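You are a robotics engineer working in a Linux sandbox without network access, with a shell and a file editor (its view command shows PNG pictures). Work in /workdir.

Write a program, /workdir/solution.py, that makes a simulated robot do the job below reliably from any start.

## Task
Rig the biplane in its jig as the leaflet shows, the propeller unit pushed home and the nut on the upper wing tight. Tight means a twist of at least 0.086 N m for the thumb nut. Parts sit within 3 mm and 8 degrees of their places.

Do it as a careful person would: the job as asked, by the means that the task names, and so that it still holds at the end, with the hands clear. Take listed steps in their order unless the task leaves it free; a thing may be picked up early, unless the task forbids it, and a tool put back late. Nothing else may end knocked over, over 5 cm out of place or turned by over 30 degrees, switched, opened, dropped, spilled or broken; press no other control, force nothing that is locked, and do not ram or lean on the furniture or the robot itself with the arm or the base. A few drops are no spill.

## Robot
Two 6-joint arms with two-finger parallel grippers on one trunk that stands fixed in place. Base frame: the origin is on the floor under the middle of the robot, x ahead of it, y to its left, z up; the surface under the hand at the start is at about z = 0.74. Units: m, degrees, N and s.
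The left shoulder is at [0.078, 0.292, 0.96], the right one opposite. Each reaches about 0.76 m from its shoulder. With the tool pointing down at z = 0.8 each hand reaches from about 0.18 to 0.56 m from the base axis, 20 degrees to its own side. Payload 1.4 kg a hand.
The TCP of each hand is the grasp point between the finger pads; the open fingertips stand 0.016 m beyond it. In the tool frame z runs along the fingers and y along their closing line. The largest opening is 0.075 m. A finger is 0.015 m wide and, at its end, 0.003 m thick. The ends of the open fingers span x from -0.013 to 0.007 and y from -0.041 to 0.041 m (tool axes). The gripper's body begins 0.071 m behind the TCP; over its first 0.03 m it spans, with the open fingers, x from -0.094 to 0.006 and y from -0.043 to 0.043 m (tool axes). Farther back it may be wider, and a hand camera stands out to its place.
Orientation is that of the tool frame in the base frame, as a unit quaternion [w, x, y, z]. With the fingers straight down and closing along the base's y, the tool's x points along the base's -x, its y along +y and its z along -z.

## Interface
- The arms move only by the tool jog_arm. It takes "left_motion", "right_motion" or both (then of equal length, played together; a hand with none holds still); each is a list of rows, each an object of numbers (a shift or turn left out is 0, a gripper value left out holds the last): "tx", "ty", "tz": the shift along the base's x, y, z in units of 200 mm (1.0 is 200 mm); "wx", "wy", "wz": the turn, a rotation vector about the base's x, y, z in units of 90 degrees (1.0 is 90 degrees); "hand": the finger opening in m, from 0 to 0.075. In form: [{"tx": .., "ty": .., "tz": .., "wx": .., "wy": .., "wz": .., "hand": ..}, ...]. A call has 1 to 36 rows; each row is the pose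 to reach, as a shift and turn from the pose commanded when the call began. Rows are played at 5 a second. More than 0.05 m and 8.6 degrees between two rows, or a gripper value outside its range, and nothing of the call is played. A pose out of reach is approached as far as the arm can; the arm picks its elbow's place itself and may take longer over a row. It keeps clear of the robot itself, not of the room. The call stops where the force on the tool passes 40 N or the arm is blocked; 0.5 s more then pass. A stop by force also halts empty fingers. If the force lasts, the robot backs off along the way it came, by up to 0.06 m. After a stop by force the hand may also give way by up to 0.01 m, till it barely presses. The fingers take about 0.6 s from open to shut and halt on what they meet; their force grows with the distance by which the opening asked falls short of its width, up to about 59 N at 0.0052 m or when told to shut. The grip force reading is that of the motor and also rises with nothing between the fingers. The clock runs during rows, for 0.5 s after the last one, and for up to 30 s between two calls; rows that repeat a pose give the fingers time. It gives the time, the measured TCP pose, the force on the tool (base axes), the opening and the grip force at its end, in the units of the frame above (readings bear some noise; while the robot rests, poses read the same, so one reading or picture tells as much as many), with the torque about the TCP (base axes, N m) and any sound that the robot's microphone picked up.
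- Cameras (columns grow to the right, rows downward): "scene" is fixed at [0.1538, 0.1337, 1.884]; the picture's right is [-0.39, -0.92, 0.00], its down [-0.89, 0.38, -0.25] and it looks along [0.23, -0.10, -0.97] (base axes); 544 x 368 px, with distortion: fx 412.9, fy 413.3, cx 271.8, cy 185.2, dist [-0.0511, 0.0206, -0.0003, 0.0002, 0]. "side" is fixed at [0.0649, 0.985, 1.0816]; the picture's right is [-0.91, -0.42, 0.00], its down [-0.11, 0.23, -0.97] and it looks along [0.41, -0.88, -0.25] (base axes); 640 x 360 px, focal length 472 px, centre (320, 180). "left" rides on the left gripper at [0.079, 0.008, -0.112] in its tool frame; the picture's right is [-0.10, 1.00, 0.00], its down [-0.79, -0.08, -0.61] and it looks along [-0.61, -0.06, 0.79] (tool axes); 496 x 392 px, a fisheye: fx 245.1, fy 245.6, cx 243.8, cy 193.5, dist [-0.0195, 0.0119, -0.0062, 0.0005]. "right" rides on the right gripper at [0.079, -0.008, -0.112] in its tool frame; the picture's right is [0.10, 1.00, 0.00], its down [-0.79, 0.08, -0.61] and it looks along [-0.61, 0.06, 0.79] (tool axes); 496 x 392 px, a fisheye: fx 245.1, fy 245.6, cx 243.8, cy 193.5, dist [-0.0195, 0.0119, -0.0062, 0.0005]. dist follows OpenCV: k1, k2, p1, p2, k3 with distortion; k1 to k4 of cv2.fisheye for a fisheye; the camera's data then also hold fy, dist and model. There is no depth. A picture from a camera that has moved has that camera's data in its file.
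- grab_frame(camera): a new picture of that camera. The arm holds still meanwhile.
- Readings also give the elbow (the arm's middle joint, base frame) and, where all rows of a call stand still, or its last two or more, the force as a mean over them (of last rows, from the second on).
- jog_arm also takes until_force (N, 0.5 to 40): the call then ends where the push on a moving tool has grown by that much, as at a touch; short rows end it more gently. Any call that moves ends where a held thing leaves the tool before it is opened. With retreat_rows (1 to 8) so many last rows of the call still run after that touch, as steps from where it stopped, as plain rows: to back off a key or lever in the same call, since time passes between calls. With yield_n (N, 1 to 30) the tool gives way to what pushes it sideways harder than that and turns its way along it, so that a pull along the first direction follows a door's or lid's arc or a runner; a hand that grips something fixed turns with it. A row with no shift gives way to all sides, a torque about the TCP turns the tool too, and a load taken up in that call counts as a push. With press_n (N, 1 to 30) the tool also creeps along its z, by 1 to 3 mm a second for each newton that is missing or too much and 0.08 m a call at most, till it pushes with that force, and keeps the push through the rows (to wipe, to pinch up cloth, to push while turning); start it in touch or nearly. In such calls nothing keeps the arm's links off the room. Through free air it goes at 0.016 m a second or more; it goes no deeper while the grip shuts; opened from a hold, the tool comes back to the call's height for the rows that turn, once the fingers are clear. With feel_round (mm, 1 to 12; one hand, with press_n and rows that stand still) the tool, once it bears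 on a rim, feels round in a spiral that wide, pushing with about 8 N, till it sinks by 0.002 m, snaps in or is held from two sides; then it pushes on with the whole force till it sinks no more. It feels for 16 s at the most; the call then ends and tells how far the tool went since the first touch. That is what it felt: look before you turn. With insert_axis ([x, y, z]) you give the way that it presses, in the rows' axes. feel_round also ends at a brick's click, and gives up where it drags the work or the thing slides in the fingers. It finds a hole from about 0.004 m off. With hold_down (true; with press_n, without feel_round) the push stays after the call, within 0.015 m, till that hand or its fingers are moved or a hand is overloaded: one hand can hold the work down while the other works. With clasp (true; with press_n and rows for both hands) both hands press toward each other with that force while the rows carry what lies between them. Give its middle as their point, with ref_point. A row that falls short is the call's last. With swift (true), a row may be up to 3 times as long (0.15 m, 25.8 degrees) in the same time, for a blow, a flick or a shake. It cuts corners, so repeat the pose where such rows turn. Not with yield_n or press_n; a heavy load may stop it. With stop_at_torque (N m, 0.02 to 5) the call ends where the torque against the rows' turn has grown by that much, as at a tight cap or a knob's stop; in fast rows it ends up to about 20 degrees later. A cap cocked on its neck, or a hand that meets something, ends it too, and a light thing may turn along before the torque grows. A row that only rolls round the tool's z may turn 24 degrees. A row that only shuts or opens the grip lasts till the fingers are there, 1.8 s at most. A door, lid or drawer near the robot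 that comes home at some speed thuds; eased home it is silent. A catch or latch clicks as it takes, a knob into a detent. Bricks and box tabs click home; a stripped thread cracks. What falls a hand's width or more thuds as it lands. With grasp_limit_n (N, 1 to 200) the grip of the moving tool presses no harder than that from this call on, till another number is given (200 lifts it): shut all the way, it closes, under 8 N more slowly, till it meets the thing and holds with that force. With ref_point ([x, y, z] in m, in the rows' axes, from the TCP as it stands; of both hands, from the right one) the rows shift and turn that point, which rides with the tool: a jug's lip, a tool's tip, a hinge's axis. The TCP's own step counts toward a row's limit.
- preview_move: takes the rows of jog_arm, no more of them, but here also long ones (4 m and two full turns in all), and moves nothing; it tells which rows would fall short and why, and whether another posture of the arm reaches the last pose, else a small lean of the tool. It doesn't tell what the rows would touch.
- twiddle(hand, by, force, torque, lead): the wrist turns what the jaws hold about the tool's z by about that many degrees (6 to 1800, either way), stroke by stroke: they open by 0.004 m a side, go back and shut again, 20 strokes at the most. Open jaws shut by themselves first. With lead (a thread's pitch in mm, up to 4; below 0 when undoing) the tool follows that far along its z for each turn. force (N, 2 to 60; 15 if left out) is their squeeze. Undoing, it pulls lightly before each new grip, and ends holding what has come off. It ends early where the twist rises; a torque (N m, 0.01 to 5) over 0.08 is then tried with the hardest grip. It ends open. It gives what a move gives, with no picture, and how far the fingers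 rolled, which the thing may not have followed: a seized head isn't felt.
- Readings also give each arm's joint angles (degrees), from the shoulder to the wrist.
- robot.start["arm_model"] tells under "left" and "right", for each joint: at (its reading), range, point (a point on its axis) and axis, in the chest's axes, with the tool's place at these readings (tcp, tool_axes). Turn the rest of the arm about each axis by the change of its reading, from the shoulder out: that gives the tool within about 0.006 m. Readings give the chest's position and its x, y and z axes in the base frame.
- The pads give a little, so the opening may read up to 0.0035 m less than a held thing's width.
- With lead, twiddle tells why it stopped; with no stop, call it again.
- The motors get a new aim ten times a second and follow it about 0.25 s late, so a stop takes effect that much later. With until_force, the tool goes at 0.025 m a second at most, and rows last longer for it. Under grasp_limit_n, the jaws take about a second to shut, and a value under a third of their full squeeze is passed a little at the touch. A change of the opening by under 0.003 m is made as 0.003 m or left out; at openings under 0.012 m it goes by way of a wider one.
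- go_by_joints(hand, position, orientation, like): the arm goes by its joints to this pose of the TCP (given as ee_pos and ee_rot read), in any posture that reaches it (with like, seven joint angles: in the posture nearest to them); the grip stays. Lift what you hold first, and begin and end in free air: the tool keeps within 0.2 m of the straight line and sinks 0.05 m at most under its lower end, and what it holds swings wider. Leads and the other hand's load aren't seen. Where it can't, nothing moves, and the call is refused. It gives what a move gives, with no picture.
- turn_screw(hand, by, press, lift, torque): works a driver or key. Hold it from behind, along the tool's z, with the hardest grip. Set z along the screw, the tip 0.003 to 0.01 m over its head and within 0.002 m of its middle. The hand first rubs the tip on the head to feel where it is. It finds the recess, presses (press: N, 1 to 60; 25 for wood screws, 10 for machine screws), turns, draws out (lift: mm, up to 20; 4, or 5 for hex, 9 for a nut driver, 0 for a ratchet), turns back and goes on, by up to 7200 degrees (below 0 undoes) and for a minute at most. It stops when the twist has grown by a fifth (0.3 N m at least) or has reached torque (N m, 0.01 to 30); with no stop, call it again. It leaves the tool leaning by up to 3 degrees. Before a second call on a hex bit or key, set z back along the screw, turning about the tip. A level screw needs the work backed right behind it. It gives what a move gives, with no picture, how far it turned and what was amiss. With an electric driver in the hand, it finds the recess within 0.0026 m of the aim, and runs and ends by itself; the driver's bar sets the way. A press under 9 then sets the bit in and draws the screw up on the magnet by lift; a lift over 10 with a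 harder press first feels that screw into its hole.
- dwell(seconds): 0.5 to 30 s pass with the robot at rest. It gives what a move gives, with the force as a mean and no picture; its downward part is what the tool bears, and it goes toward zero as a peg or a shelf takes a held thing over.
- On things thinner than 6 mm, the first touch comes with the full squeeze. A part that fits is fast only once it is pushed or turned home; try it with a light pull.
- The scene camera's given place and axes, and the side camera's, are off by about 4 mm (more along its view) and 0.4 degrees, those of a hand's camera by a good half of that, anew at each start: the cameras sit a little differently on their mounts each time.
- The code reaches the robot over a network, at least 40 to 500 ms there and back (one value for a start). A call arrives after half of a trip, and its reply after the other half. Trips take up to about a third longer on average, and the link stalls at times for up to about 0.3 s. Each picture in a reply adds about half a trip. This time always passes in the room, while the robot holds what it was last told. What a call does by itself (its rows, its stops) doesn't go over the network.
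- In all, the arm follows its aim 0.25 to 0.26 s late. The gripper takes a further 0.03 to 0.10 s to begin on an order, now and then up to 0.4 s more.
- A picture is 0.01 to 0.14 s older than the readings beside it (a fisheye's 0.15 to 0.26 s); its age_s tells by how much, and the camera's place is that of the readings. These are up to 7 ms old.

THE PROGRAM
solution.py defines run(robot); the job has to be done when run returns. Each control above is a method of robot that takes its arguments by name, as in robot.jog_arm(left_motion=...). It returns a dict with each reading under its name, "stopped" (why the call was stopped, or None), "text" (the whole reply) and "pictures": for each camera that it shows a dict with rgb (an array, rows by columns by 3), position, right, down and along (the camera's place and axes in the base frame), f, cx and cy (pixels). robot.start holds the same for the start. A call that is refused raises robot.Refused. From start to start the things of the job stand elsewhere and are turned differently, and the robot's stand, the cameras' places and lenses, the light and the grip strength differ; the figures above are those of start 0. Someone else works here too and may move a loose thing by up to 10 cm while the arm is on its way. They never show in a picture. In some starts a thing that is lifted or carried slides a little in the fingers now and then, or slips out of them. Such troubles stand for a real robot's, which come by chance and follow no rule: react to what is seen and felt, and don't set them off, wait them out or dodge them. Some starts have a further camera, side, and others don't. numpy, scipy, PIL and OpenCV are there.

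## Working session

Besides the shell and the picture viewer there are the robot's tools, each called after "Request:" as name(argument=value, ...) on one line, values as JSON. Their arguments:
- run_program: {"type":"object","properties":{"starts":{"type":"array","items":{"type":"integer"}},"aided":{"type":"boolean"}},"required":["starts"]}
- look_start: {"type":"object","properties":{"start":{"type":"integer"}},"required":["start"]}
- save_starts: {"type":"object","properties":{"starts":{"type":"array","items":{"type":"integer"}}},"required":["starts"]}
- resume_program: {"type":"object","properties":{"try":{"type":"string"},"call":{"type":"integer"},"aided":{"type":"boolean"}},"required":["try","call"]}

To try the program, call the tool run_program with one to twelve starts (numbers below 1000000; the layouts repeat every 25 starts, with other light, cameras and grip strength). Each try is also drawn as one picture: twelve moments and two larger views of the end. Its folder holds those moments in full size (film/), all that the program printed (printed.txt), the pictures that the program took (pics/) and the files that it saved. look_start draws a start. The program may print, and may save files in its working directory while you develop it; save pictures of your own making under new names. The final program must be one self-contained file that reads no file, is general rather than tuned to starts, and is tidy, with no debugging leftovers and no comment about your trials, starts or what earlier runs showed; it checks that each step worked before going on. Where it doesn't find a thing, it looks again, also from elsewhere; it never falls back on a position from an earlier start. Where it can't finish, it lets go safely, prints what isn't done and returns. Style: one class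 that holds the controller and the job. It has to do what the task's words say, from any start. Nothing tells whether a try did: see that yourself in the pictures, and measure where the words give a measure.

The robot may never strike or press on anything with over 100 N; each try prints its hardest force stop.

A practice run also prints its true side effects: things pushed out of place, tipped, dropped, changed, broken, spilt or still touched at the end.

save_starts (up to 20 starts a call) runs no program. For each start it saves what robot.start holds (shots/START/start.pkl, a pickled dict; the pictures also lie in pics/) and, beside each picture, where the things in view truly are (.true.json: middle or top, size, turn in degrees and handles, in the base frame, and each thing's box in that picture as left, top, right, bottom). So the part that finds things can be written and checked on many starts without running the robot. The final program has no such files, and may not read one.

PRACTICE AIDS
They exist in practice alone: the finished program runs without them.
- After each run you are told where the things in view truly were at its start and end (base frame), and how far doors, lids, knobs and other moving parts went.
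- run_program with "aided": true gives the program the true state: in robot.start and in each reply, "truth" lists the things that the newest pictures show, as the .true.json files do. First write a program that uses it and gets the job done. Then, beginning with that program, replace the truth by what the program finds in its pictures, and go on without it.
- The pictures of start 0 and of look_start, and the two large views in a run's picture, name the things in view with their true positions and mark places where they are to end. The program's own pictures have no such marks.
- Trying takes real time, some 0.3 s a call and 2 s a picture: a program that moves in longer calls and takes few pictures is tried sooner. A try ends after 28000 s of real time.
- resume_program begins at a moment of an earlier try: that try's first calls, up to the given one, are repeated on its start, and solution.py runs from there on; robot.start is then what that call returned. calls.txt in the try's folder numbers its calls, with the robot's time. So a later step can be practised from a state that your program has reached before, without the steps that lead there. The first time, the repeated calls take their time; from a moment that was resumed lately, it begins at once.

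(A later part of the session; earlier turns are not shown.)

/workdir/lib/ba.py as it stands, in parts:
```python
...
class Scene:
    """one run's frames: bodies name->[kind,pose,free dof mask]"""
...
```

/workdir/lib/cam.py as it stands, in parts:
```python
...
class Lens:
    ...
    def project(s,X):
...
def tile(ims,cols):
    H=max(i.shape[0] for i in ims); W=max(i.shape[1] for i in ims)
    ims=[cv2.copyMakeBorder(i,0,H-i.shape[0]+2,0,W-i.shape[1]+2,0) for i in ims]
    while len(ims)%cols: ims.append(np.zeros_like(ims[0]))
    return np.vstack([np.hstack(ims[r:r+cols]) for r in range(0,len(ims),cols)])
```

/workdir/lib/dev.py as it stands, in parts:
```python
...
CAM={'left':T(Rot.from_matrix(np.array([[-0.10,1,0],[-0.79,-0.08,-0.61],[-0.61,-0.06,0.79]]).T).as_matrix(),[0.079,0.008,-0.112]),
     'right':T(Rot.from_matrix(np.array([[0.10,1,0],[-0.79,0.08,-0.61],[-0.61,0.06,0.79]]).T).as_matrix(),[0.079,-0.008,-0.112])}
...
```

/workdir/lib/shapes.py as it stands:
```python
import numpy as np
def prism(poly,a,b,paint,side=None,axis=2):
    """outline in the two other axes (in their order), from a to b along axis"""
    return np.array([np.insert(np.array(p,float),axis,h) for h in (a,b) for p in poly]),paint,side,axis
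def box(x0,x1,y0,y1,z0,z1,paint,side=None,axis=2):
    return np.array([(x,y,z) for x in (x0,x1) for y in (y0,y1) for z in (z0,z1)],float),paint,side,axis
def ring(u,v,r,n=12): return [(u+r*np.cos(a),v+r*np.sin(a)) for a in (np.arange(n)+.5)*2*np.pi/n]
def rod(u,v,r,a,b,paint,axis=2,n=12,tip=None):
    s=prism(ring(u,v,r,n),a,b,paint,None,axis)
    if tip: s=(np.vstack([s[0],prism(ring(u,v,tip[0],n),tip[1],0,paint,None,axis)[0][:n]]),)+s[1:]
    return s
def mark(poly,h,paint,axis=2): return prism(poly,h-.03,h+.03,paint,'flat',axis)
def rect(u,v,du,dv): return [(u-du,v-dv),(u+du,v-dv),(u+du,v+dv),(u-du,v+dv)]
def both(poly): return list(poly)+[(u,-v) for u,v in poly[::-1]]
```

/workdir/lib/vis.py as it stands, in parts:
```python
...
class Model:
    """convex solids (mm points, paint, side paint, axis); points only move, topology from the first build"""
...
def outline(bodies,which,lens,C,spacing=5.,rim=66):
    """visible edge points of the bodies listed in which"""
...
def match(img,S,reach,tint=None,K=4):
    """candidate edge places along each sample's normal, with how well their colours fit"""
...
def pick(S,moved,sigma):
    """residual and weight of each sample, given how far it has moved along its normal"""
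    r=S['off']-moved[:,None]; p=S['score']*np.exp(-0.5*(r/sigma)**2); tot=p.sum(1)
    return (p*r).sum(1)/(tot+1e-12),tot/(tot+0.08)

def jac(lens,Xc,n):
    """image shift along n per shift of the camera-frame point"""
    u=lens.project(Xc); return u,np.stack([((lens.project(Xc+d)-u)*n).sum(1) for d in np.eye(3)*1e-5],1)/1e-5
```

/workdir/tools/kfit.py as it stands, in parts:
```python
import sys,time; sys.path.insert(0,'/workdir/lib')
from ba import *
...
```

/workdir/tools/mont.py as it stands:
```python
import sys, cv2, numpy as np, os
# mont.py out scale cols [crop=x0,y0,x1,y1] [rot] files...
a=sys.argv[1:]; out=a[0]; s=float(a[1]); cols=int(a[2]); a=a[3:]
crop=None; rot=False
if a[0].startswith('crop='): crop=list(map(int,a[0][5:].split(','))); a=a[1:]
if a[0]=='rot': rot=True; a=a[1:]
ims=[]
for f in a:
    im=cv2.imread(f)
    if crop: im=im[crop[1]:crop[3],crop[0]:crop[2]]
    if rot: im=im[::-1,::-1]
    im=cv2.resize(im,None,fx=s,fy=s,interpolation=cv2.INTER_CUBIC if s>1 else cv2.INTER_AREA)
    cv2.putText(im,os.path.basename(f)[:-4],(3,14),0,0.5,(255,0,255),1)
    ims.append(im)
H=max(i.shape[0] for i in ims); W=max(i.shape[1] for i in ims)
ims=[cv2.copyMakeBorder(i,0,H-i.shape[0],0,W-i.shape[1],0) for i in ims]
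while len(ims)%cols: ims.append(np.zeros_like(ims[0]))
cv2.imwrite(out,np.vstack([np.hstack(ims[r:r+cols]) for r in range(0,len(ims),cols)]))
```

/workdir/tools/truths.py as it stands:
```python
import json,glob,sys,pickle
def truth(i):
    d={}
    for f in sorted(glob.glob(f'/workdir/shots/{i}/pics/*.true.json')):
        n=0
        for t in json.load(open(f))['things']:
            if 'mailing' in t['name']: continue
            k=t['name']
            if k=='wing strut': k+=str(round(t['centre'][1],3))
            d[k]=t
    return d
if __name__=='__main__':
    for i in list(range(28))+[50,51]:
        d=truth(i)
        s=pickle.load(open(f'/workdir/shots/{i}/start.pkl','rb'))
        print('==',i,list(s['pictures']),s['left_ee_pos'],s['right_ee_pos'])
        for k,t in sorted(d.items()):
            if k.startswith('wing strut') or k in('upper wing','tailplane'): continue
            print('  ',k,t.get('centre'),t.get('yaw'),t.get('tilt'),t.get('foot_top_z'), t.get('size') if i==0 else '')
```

View /workdir/start0/pics/000_scene.png

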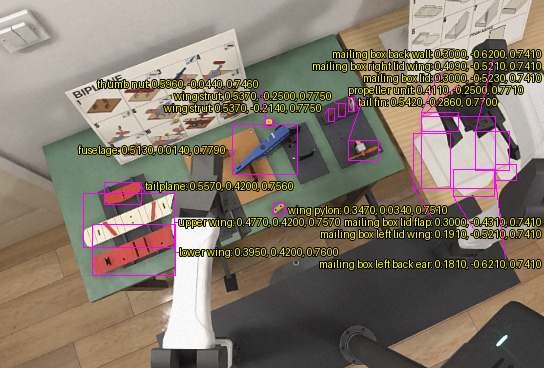

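View /workdir/start0/pics/000_side.png

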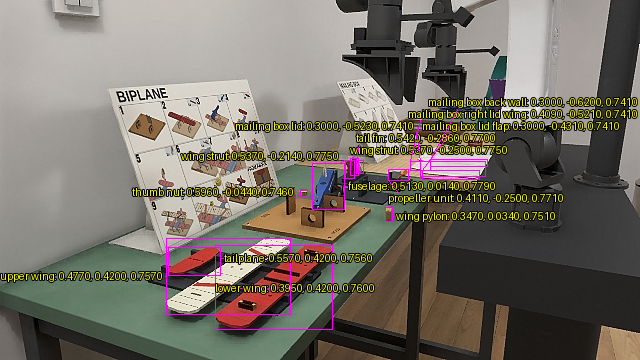

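View /workdir/start0/pics/000_left.png

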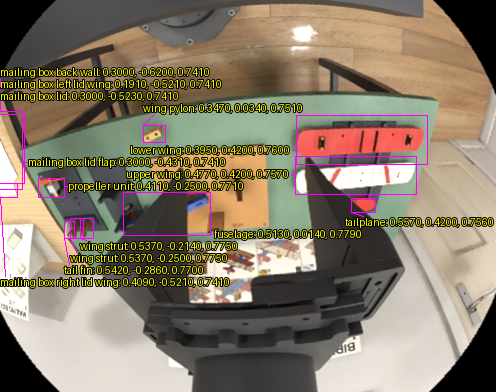

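```bash
cd /workdir && cat > tools/lay.py <<'E'
import sys; sys.path.insert(0,'/workdir/tools')
from truths import *
for i in range(25):
    d=truth(i); f=d['tail fin']['centre']; x,y=f[0]-.147,f[1]+.706; jx,jy=x+.07,y-.305
    s=pickle.load(open(f'/workdir/shots/{i}/start.pkl','rb'))
    o='%2d J(%.3f,%.3f)'%(i,jx,jy)
    for k,n in (('fuselage','F'),('wing pylon','Py'),('thumb nut','N'),('propeller unit','Pr')):
        t=d.get(k)
        if t is None: o+=' %s?'%n; continue
        c=t['centre']; o+=' %s(%4d,%4d,%2d|%4d,%2d)'%(n,(c[0]-jx)*1000,(c[1]-jy)*1000,(c[2]-.74)*1000,t['yaw'],t.get('tilt') or 0)
    print(o,'side' if 'side' in s['pictures'] else '')
print(truth(0))
E
python3 tools/lay.py; ls v | head -80
```

```text
 0 J(0.465,0.115) F(  47,-100,39|  15,10) Py(-118, -80,11|-166, 0) N( 130,-158, 6|  96, 0) Pr( -54,-365,31| -90, 0) side
 1 J(0.415,0.015) F(  38,-182,38|  18, 9) Py(-101, -29,11|-170, 0) N(-105,-117, 6|  10, 0) Pr(  -5,-363,16| -91, 0) side
 2 J(0.465,-0.085) F( -62,-250,34|  88,13) Py( 173,-281,11|-179, 0) N(-100, -71, 6| 141, 0) Pr(  -8,-367,16| -92, 0) side
 3 J(0.465,0.115) F(   4, -16,40|-115,13) Py(-137, -23,11| 172, 0) N(-109,-130, 6| -54, 0) Pr( -54,-365,31| -90, 0) side
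 4 J(0.415,-0.085) F(  59, -49,38|  55, 9) Py( 136,-306, 6|  66,90) N( -85, -98, 6|  41, 0) Pr( -53,-365,31| -90, 0) side
 5 J(0.415,0.115) F(  -5,  17,38| 115,14) Py( 148,-436,11| -32, 0) N( 185,-383, 6| 135, 0) Pr( -53,-365,31| -90, 0) side
 6 J(0.465,0.015) F( 112,-193,35|-157,15) Py(-128,-281,11| -85, 0) N( 228,-300, 6| -67, 0) Pr( -54,-364,31| -90, 0) side
 7 J(0.415,-0.085) F(  61, -64,49|  65, 1) Py(-129,-108,11| 170, 0) N( -94,-231, 9| -86,90) Pr( -59,-364,31| -90, 0) side
 8 J(0.465,0.015) F(  39,-208,35|-174,14) Py(-123,-182,11|   8, 0) N(-108,-406, 6| 140, 0) Pr( -54,-364,31| -90, 0) side
 9 J(0.465,-0.035) F(  82, 106,35| -98,15) Py( 149,-269,11|-146, 0) N(  95,-138, 6|   9, 0) Pr( -54,-365,31| -90, 0) side
10 J(0.415,0.065) F(  64,   8,42| 178,12) Py( 212,-261,11|  10, 0) N( 135,-156, 6| -99, 0) Pr( -53,-364,31| -90, 0) side
11 J(0.415,0.015) F( -16, -88,38| -97, 9) Py( 254,-263,11|  47, 0) N(  71,-284, 9|   7,90) Pr( -60,-359,31| -90, 0) side
12 J(0.465,-0.035) F(  23,   3,58| 143, 1) Py( 194,-251,11|  58, 0) N(-109,-128, 6|-123, 0) Pr( -54,-365,31| -90, 0) side
13 J(0.465,0.015) F( -43, -55,38| 164,14) Py( 119,-451,11|  86, 0) N( 284,-252, 6| -54, 0) Pr( -53,-365,31| -86, 0) side
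14 J(0.465,-0.035) F( -10, -86,38|  98,14) Py( 255,-269,11|-159, 0) N( -20,-448, 9| 174,90) Pr( -54,-365,31| -90, 0) side
15 J(0.465,0.065) F( 107, -11,42|  -7,12) Py(-121,-159,11| 180, 0) N(-113,-372, 6| 131, 0) Pr( -14,-363,21| -97,26) side
16 J(0.515,-0.035) F(  28,-214,57| -90, 0) Py(-104,-106,11| -38, 0) N(-114,-398, 6|-160, 0) Pr( -53,-365,31| -90, 0) side
17 J(0.465,0.015) F(-109, -54,33|  18,12) Py(-118,-424,11|  19, 0) N( 111,-140, 6|-123, 0) Pr( -53,-361,31| -88, 0) side
18 J(0.415,0.115) F(  -7,  -3,40| -63,13) Py( 247,-430,11|-169, 0) N( 191,-176, 6| -63, 0) Pr( -53,-365,31| -90, 0) side
19 J(0.415,0.065) F( -71, -59,33|  21,12) Py( 140,-145,11| -73, 0) N( 143,-253, 6|  56, 0) Pr(  -6,-363,16| -85, 0) side
20 J(0.465,-0.085) F( -44,  24,38|  90,14) Py(-103, -43,11| -18, 0) N(-108, -87, 6|   4, 0) Pr( -54,-365,31| -90, 0) side
21 J(0.465,-0.085) F(  68, -76,49|  53, 1) Py(-103,-104,11|-179, 0) N( 157,-229, 6|  43, 0) Pr( -54,-365,31| -90, 0) side
22 J(0.465,-0.035) F( 131,-131,35|-180,15) Py(-120,-227,11|-144, 0) N( 284,-340, 6| -15, 0) Pr( -54,-365,31| -90, 0) side
23 J(0.465,-0.085) F( -47, -36,55| -25, 3) Py( -24,-235,16|  10, 0) N(  11,-243,11|  80, 0) Pr( -54,-365,31| -90, 0) side
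24 J(0.465,0.115) F( -69, -50,33|-153,12) Py(  14,-224,16| 105, 0) N( 184,-275, 6|-149, 0) Pr(   7,-368,16| -71, 0) side
{'lower wing': {'name': 'lower wing', 'centre': [0.395, 0.42, 0.76], 'size': [0.28, 0.052, 0.011], 'yaw': -90.0, 'tilt': 0, 'foot_top_z': [0.755, 0.766], 'box': [215, 245, 332, 329]}, 'upper wing': {'name': 'upper wing', 'centre': [0.477, 0.42, 0.757], 'size': [0.28, 0.052, 0.004], 'yaw': -90.0, 'tilt': 0, 'foot_top_z': [0.755, 0.759], 'box': [166, 238, 290, 314]}, 'tailplane': {'name': 'tailplane', 'centre': [0.557, 0.42, 0.756], 'size': [0.108, 0.038, 0.003], 'yaw': -90.0, 'tilt': 0, 'foot_top_z': [0.755, 0.758], 'box': [168, 247, 220, 275]}, 'fuselage': {'name': 'fuselage', 'centre': [0.513, 0.014, 0.779], 'size': [0.07, 0.193, 0.101], 'yaw': 15.0, 'tilt': 10, 'foot_top_z': [0.711, 0.847], 'box': [312, 163, 344, 209]}, 'wing strut-0.214': {'name': 'wing strut', 'centre': [0.537, -0.214, 0.775], 'size': [0.003, 0.023, 0.06], 'yaw': -90.0, 'tilt': 0, 'foot_top_z': [0.745, 0.805], 'box': [345, 160, 354, 178]}, 'wing strut-0.25': {'name': 'wing strut', 'centre': [0.537, -0.25, 0.775], 'size': [0.003, 0.023, 0.06], 'yaw': -90.0, 'tilt': 0, 'foot_top_z': [0.745, 0.805], 'box': [350, 158, 358, 175]}, 'wing pylon': {'name': 'wing pylon', 'centre': [0.347, 0.034, 0.751], 'size': [0.012, 0.034, 0.022], 'yaw': -166.0, 'tilt': 0, 'foot_top_z': [0.74, 0.762], 'box': [385, 207, 392, 221]}, 'tail fin': {'name': 'tail fin', 'centre': [0.542, -0.286, 0.77], 'size': [0.003, 0.035, 0.051], 'yaw': -90.0, 'tilt': 2, 'foot_top_z': [0.744, 0.796], 'box': [356, 160, 363, 173]}, 'propeller unit': {'name': 'propeller unit', 'centre': [0.411, -0.25, 0.771], 'size': [0.096, 0.048, 0.022], 'yaw': -90.0, 'tilt': 0, 'foot_top_z': [0.76, 0.782], 'box': [388, 169, 408, 180]}, 'thumb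 nut': {'name': 'thumb nut', 'centre': [0.596, -0.044, 0.746], 'size': [0.02, 0.02, 0.013], 'yaw': 96.0, 'tilt': 0, 'foot_top_z': [0.74, 0.753], 'box': [300, 190, 307, 196]}}
a.png
b.png
m0.png
m18.png
m9.png
```

```bash
cd /workdir && ls runs/*/ runs/005_start1/pics | head -80; python3 tools/mont.py v/a.png 0.9 4 crop=30,10,480,340 shots/{3,5,10,12,18,23,24,7,20,9,15,21}/pics/000_scene.png
```

```text
runs/002_start1/:
pics

runs/004_start16/:
calls.txt
film
film.png
pics
printed.txt
solution.py

runs/005_start1/:
calls.txt
data.pkl
f00.png
f01.png
f02.png
f03.png
f04.png
f05.png
f06.png
f07.png
f08.png
f09.png
f10.png
f11.png
f12.png
f13.png
f14.png
f15.png
f16.png
f17.png
f18.png
f19.png
f20.png
f21.png
f22.png
f23.png
f24.png
f25.png
f26.png
f27.png
f28.png
f29.png
f30.png
f31.png
f32.png
f33.png
f34.png
f35.png
f36.png
f37.png
f38.png
f39.png
f40.png
f41.png
f42.png
f43.png
f44.png
f45.png
f46.png
f47.png
f48.png
f49.png
f50.png
f51.png
f52.png
f53.png
f54.png
f55.png
f56.png
f57.png
f58.png
f59.png
f60.png
f61.png
f62.png
film
film.png
pics
```

View /workdir/v/a.png

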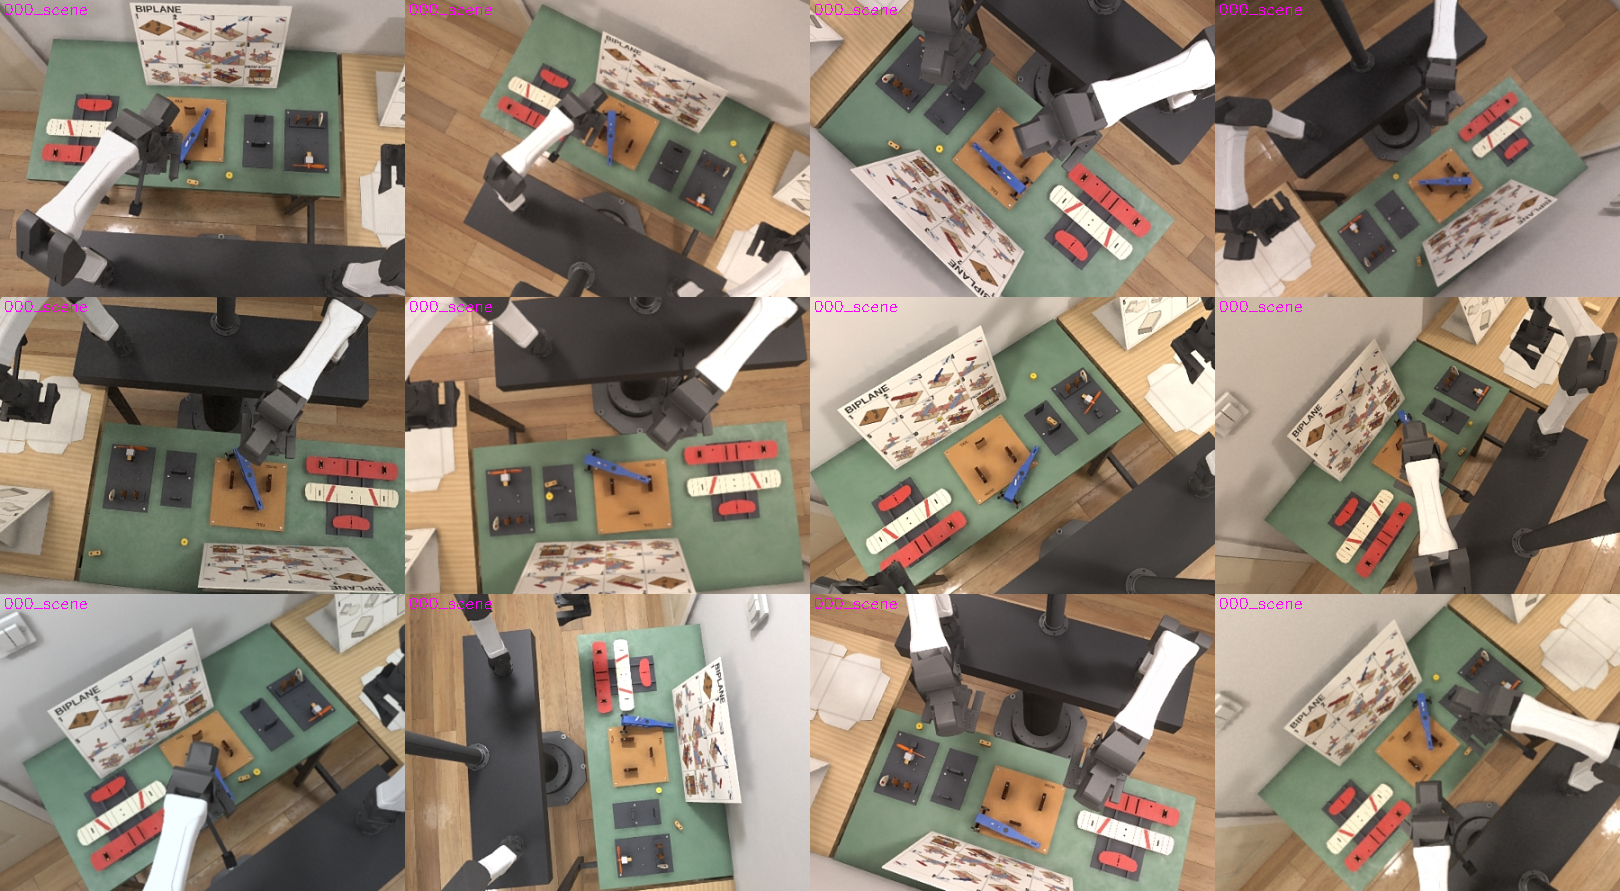

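```bash
cd /workdir && cat > /tmp/g.py <<'E'
import sys; sys.path.insert(0,'/workdir/lib')
from ba import *
s=Scene('009_start36')
ims=[]
for i in (9,11,15,17,19,23,27,35):
    f=s.F[i]; G=s.F[i+1]['C']@inv(CAM['right'])
    X=ap(inv(f['C'])@G,np.array([-.02,0,-.05])); u=np.round(f['lens'].project(X)).astype(int); h=int(.11/np.linalg.norm(X)*245)
    im=cv2.copyMakeBorder(f['rgb'][...,::-1],300,300,300,300,0)[u[1]-h+300:u[1]+h+300,u[0]-h+300:u[0]+h+300]
    im=np.clip((im/160.)**.55*255,0,255).astype(np.uint8); im=cv2.resize(im,(420,420),interpolation=cv2.INTER_CUBIC)[::-1,::-1].copy()
    cv2.putText(im,str(i),(3,14),0,.5,(255,0,255)); ims.append(im); print(i,(inv(G)@f['C'])[:3,3].round(3),f['read']['right_gripper_width'])
cv2.imwrite('v/a.png',tile(ims,4))
ims=[np.clip((cv2.resize(s.F[i]['rgb'][::-1,::-1,::-1],None,fx=1.5,fy=1.5,interpolation=cv2.INTER_CUBIC)/200.)**.6*255,0,255).astype(np.uint8) for i in (10,12,22,20)]
cv2.imwrite('v/b.png',tile(ims,2))
E
python3 /tmp/g.py
```

```text
9 [-0.267  0.111 -0.125] 0.0749
11 [-0.268  0.113 -0.124] 0.0
15 [-0.052  0.253 -0.127] 0.0
17 [-0.051  0.252 -0.128] 0.0749
19 [ 0.08   0.227 -0.129] 0.0749
23 [ 0.235  0.069 -0.161] 0.0749
27 [ 0.008  0.234 -0.183] 0.0749
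35 [ 0.18   0.117 -0.198] 0.0745
```

View /workdir/v/a.png

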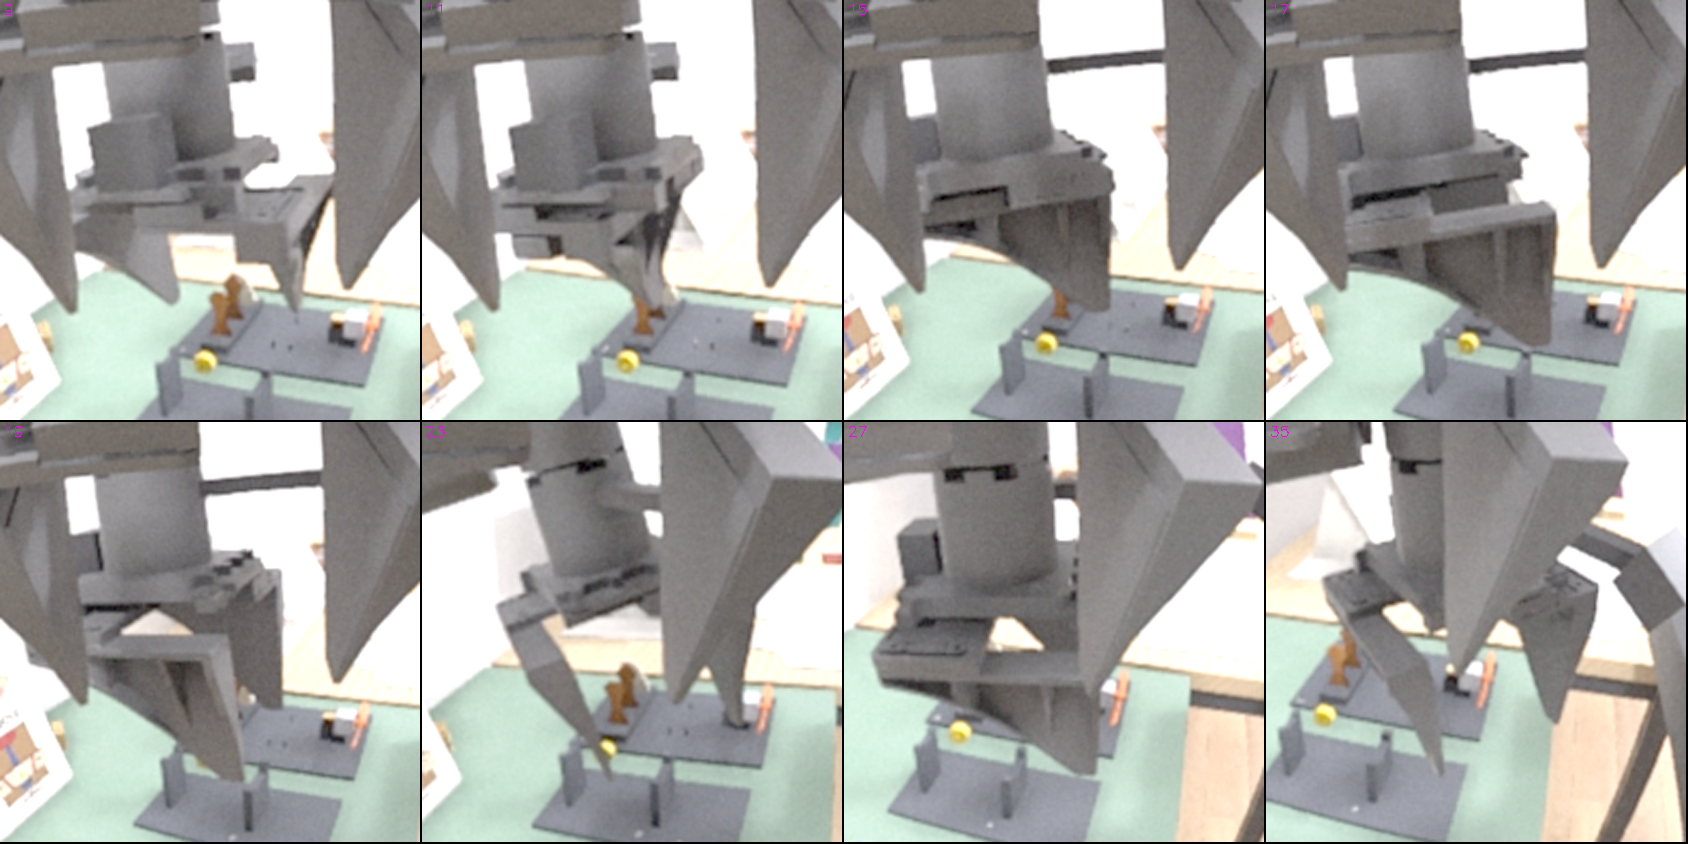

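View /workdir/v/b.png

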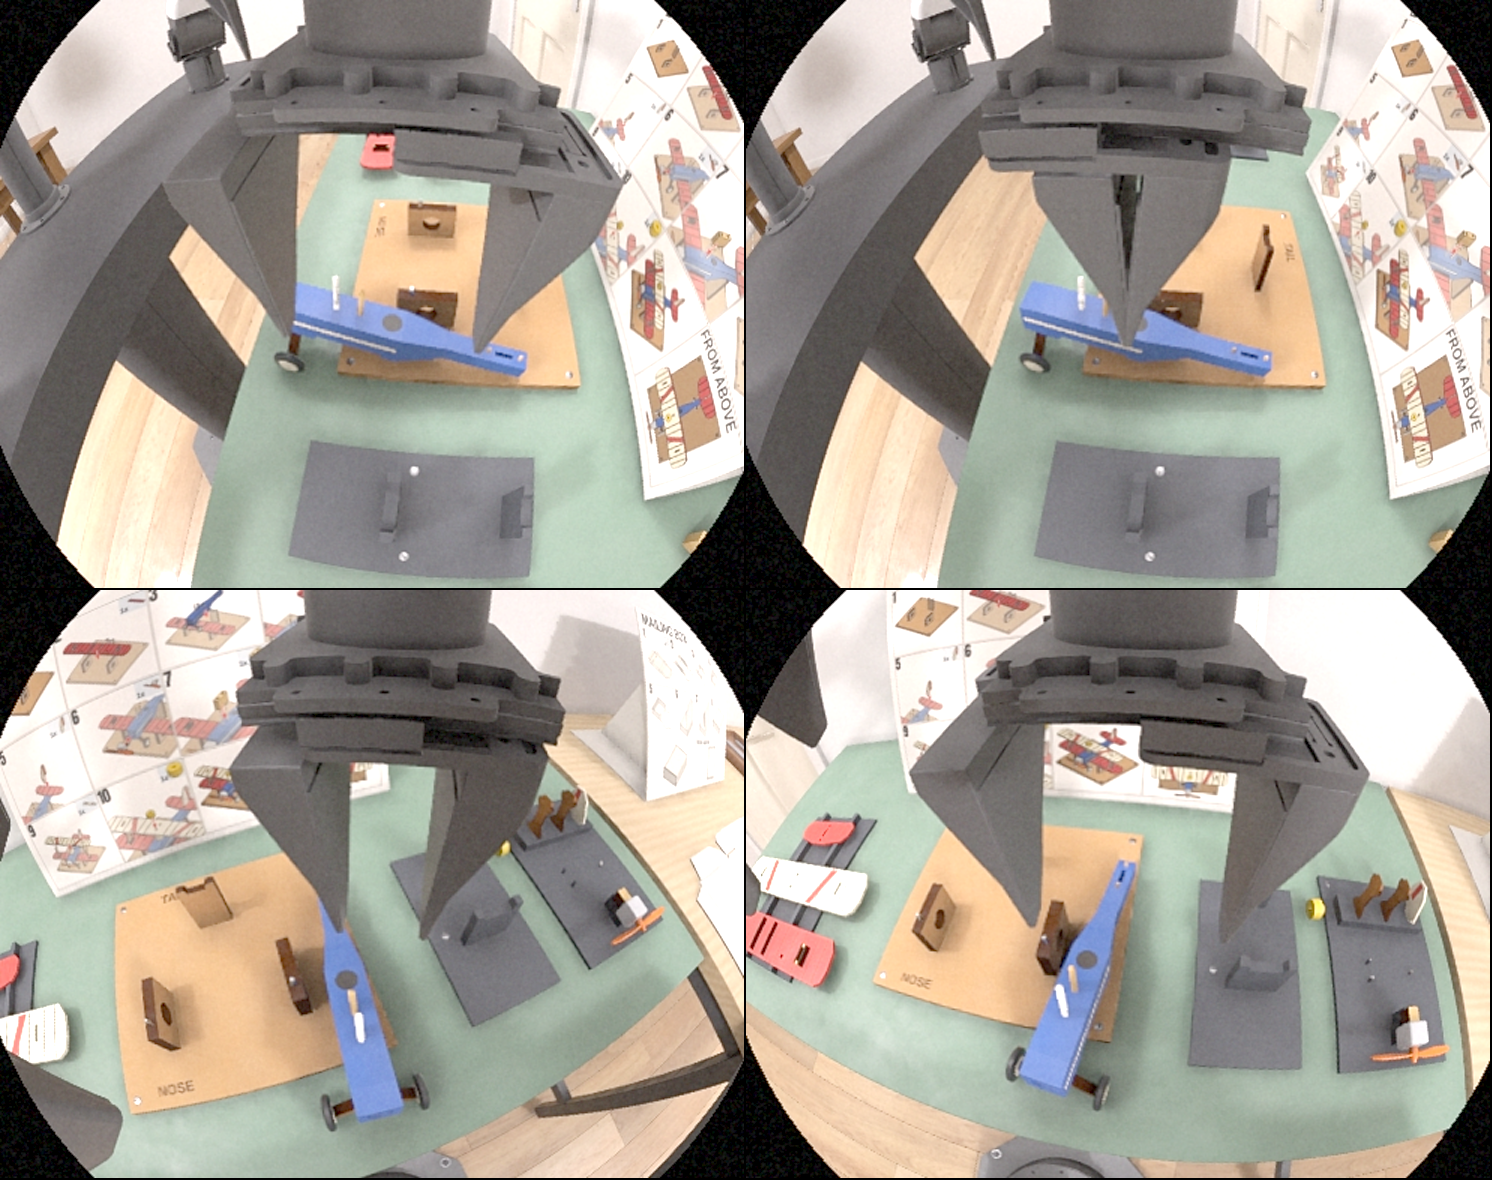

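```bash
cd /workdir && cat > /tmp/g2.py <<'E'
import sys; sys.path.insert(0,'/workdir/lib')
from ba import *
from shapes import *
np.set_printoptions(precision=1,suppress=True,linewidth=170)
s=Scene('009_start36')
V=np.array([(7,0,16),(7,2.5,16),(-8,0,16),(-8,2.5,16),(7,0,-30),(7,10,-55),(7,27,-50),(7,27,-57),(-48,0,-28),(-48,14,-28),(-48,0,-55),(-48,27,-50)],float)
free=np.ones_like(V); free[[0,2,4,8,10],1]=0; free[0]=0; free[[1,2,3],2]=0; free[10]=0;free[11]=0; free[1,0]=0
def hand(V,w):
    return [(np.c_[V[:,0],k*(w/2+V[:,1]),V[:,2]],'hand',None,2) for k in (-1,1)]+[box(-94,6,-43,43,-85,-62,'hand')]
def mk(V,w):
    S=hand(V,w); m=Model(S); m.sharp[:]=False; return m
mt=np.zeros(3)
def items(V,mt):
    for i in range(7,43):
        f=s.F[i]; own=s.F[i+1 if i%2 else i]; w=f['read']['right_gripper_width']*1000; G=own['C']@inv(CAM['right'])@T(None,mt/1000)
        B=[(mk(V,w),G)]
        if i%2: B.append((MASK,f['C']@inv(CAM['left'])))
        yield i,f,B,w,G
for reach,sg in ((10,4),(8,3),(5,2),(4,1.5),(3,1),(3,.7)):
    H=np.eye(V.size+3)*.3; g_=np.zeros(V.size+3); st=[]
    for i,f,B,w,G in items(V,mt):
        if i%2==0 and i not in(10,12,20,22,28,30,40): continue
        S=outline(B,[0],f['lens'],f['C'],4); ok=(S['who']==-1).any(1)&(S['who']!=1).all(1)&(S['v']<2*len(V)).all(1)&(S['X'][:,2]>-.056)
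        S={k:v[ok] for k,v in S.items()}
        S['side']=np.where(np.isnan(S['side']),np.log(130.),np.log(70.)); S=match(f['img'],S,reach)
        X=ap(G,S['X']); u,g=jac(f['lens'],ap(inv(f['C']),X),S['n']); g=g@f['C'][:3,:3].T@G[:3,:3]/1000
        J=np.zeros((len(X),V.size+3)); J[:,-3:]=g
        for e,t in ((0,1-S['t']),(1,S['t'])):
            k=S['v'][:,e]; sgn=np.where(k<len(V),-1,1); k=k%len(V)
            for a in range(3): np.add.at(J,(np.arange(len(X)),k*3+a),g[:,a]*t*(sgn if a==1 else 1)*free[k,a])
        r,wt=pick(S,np.zeros(len(X)),sg); st.append((i%2,np.sqrt((wt*r*r).sum()/(wt.sum()+1e-9)),wt.mean())); wt=wt/sg**2*(.3 if i%2 else 1)
        H+=J.T@(J*wt[:,None]); g_+=J.T@(wt*r)
    d=np.linalg.solve(H,g_); V+=d[:-3].reshape(-1,3); mt+=d[-3:]; st=np.array(st); print(st[st[:,0]==0].mean(0),st[st[:,0]==1].mean(0),mt)
print(V)
ims=[];own=[]
for i,f,B,w,G in items(V,mt):
    if i not in (9,15,17,23,27,35,10,12,22): continue
    S=outline(B,[0],f['lens'],f['C'],1.5)
    X=ap(inv(f['C'])@G,np.array([-.02,0,-.03])); u=np.round(f['lens'].project(X)).astype(int); h=int(.08/np.linalg.norm(X)*245)
    im=cv2.copyMakeBorder(f['rgb'][...,::-1],300,300,300,300,0)[u[1]-h+300:u[1]+h+300,u[0]-h+300:u[0]+h+300]
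    im=np.clip((im/180.)**.6*255,0,255).astype(np.uint8); im=cv2.resize(im,(500,500),interpolation=cv2.INTER_CUBIC)
    for p in (S['u']-u+h+.5)*250/h-.5:
        if 0<=p.min() and p.max()<499: im[int(round(p[1])),int(round(p[0]))]=(0,0,255)
    im=im[::-1,::-1].copy(); cv2.putText(im,str(i),(3,14),0,.5,(255,0,255)); ims.append(im)
cv2.imwrite('v/a.png',tile(ims,3))
E
python3 /tmp/g2.py
```

```text
[0.  2.2 0.7] [1.  2.  0.8] [-0.1 -0.  -1. ]
[0.  1.6 0.8] [1.  1.4 0.8] [-0.3 -0.1 -1.8]
[0.  1.  0.7] [1.  1.  0.8] [-0.3 -0.1 -2.5]
[0.  0.8 0.7] [1.  0.8 0.7] [-0.4 -0.1 -2.8]
[0.  0.6 0.6] [1.  0.7 0.6] [-0.5 -0.1 -2.9]
[0.  0.5 0.5] [1.  0.6 0.5] [-0.5 -0.1 -2.8]
[[  7.    0.   16. ]
 [  7.    3.3  16. ]
 [ -6.4   0.   16. ]
 [ -5.8   1.5  16. ]
 [  7.4   0.  -31.5]
 [  7.8  11.5 -53.4]
 [  7.8  27.  -50.2]
 [  7.1  25.9 -55.3]
 [-49.2   0.  -26.8]
 [-47.2  13.2 -28.8]
 [-48.    0.  -55. ]
 [-48.   27.  -50. ]]
```

View /workdir/v/a.png

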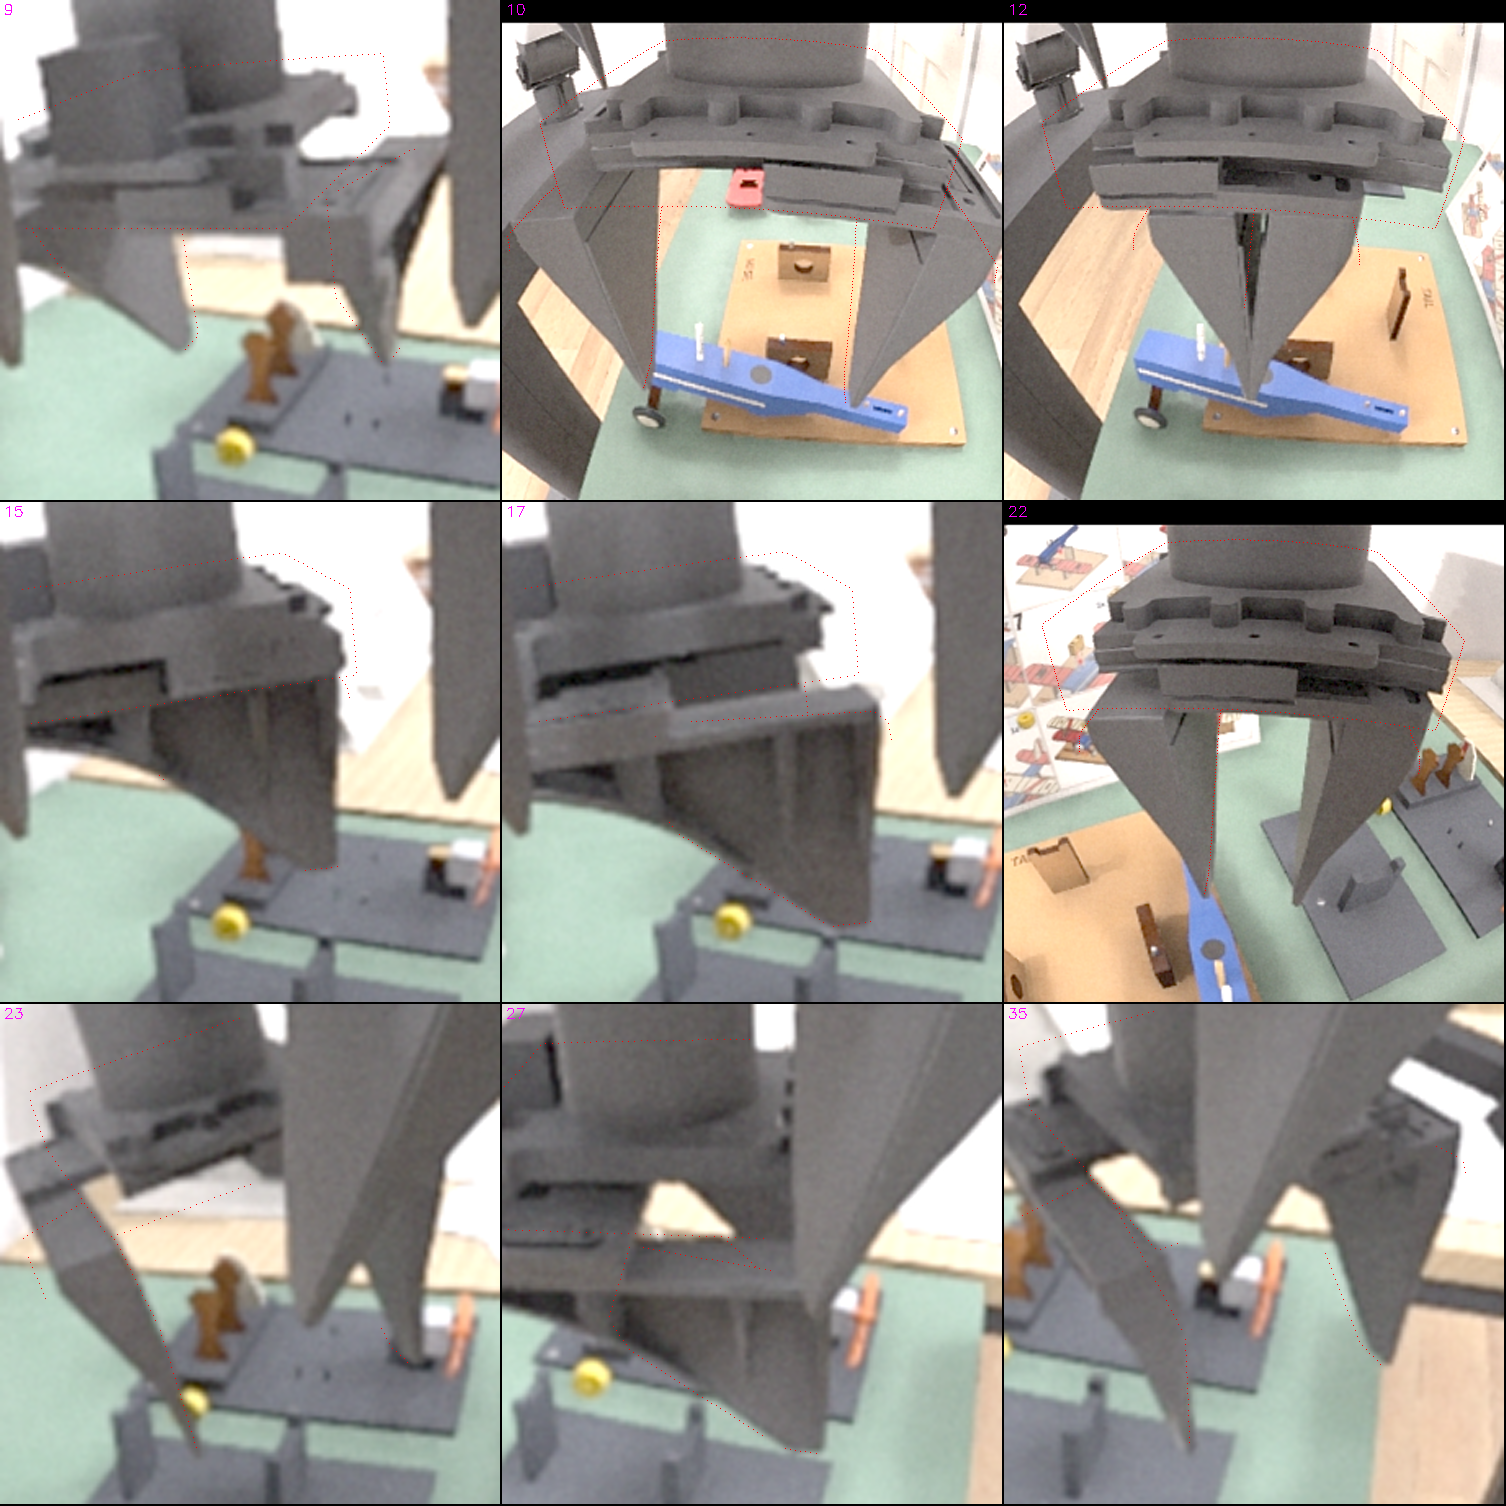

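```bash
cd /workdir && python3 - <<'E'
s=open('/tmp/g2.py').read()
s=s.replace("V=np.array([(7,0,16),(7,2.5,16),(-8,0,16),(-8,2.5,16),(7,0,-30),(7,10,-55),(7,27,-50),(7,27,-57),(-48,0,-28),(-48,14,-28),(-48,0,-55),(-48,27,-50)],float)",
 "V=np.array([(7,0,16),(7,2.5,16),(-6,0,16),(-6,2,16),(7,2,-30),(7,10,-55),(7,26,-52),(7,25,-58),(-48,4,-27),(-48,14,-28),(-48,6,-55),(-48,24,-50),(-20,1,2),(-20,6,2)],float)")
s=s.replace("free[[0,2,4,8,10],1]=0;","free[2,1]=0;").replace("free[10]=0;","free[10,[0,2]]=0;free[[8,9],0]=0;free[[12,13],2]=0;")
s=s.replace("box(-94,6,-43,43,-85,-62,'hand')","box(-94,6,-43,43,-85,-70,'hand')")
s=s.replace("i not in (9,15,17,23,27,35,10,12,22)","i not in (9,17,23,10,12,22)").replace("500","600").replace("*250/h","*300/h").replace("499","599").replace("h=int(.08/","h=int(.065/")
s=s.replace("im[int(round(p[1])),int(round(p[0]))]=(0,0,255)","cv2.circle(im,(int(round(p[0])),int(round(p[1]))),1,(0,0,255),-1)").replace("f['C'],1.5)","f['C'],3)")
open('/tmp/g2.py','w').write(s)
E
python3 /tmp/g2.py
```

```text
[0.  2.3 0.7] [1.  2.  0.8] [-0.1 -0.3 -1. ]
[0.  1.6 0.8] [1.  1.4 0.8] [-0.3 -0.3 -1.8]
[0.  1.  0.7] [1.  1.  0.8] [-0.3 -0.4 -2.3]
[0.  0.8 0.7] [1.  0.8 0.7] [-0.3 -0.4 -2.6]
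[0.  0.6 0.6] [1.  0.7 0.6] [-0.2 -0.5 -2.8]
[0.  0.5 0.5] [1.  0.7 0.5] [-0.3 -0.5 -2.9]
[[  7.    0.   16. ]
 [  7.    3.   16. ]
 [  3.    0.   16. ]
 [ -5.2   2.3  16. ]
 [  5.6  -0.8 -32.1]
 [  7.1  10.5 -52.7]
 [  8.1  25.1 -51. ]
 [  6.3  24.5 -55.5]
 [-48.    2.3 -21.8]
 [-48.   13.  -28.8]
 [-48.    8.5 -55. ]
 [-48.   24.  -50. ]
 [-15.6  -0.1   2. ]
 [-18.5   4.9   2. ]]
```

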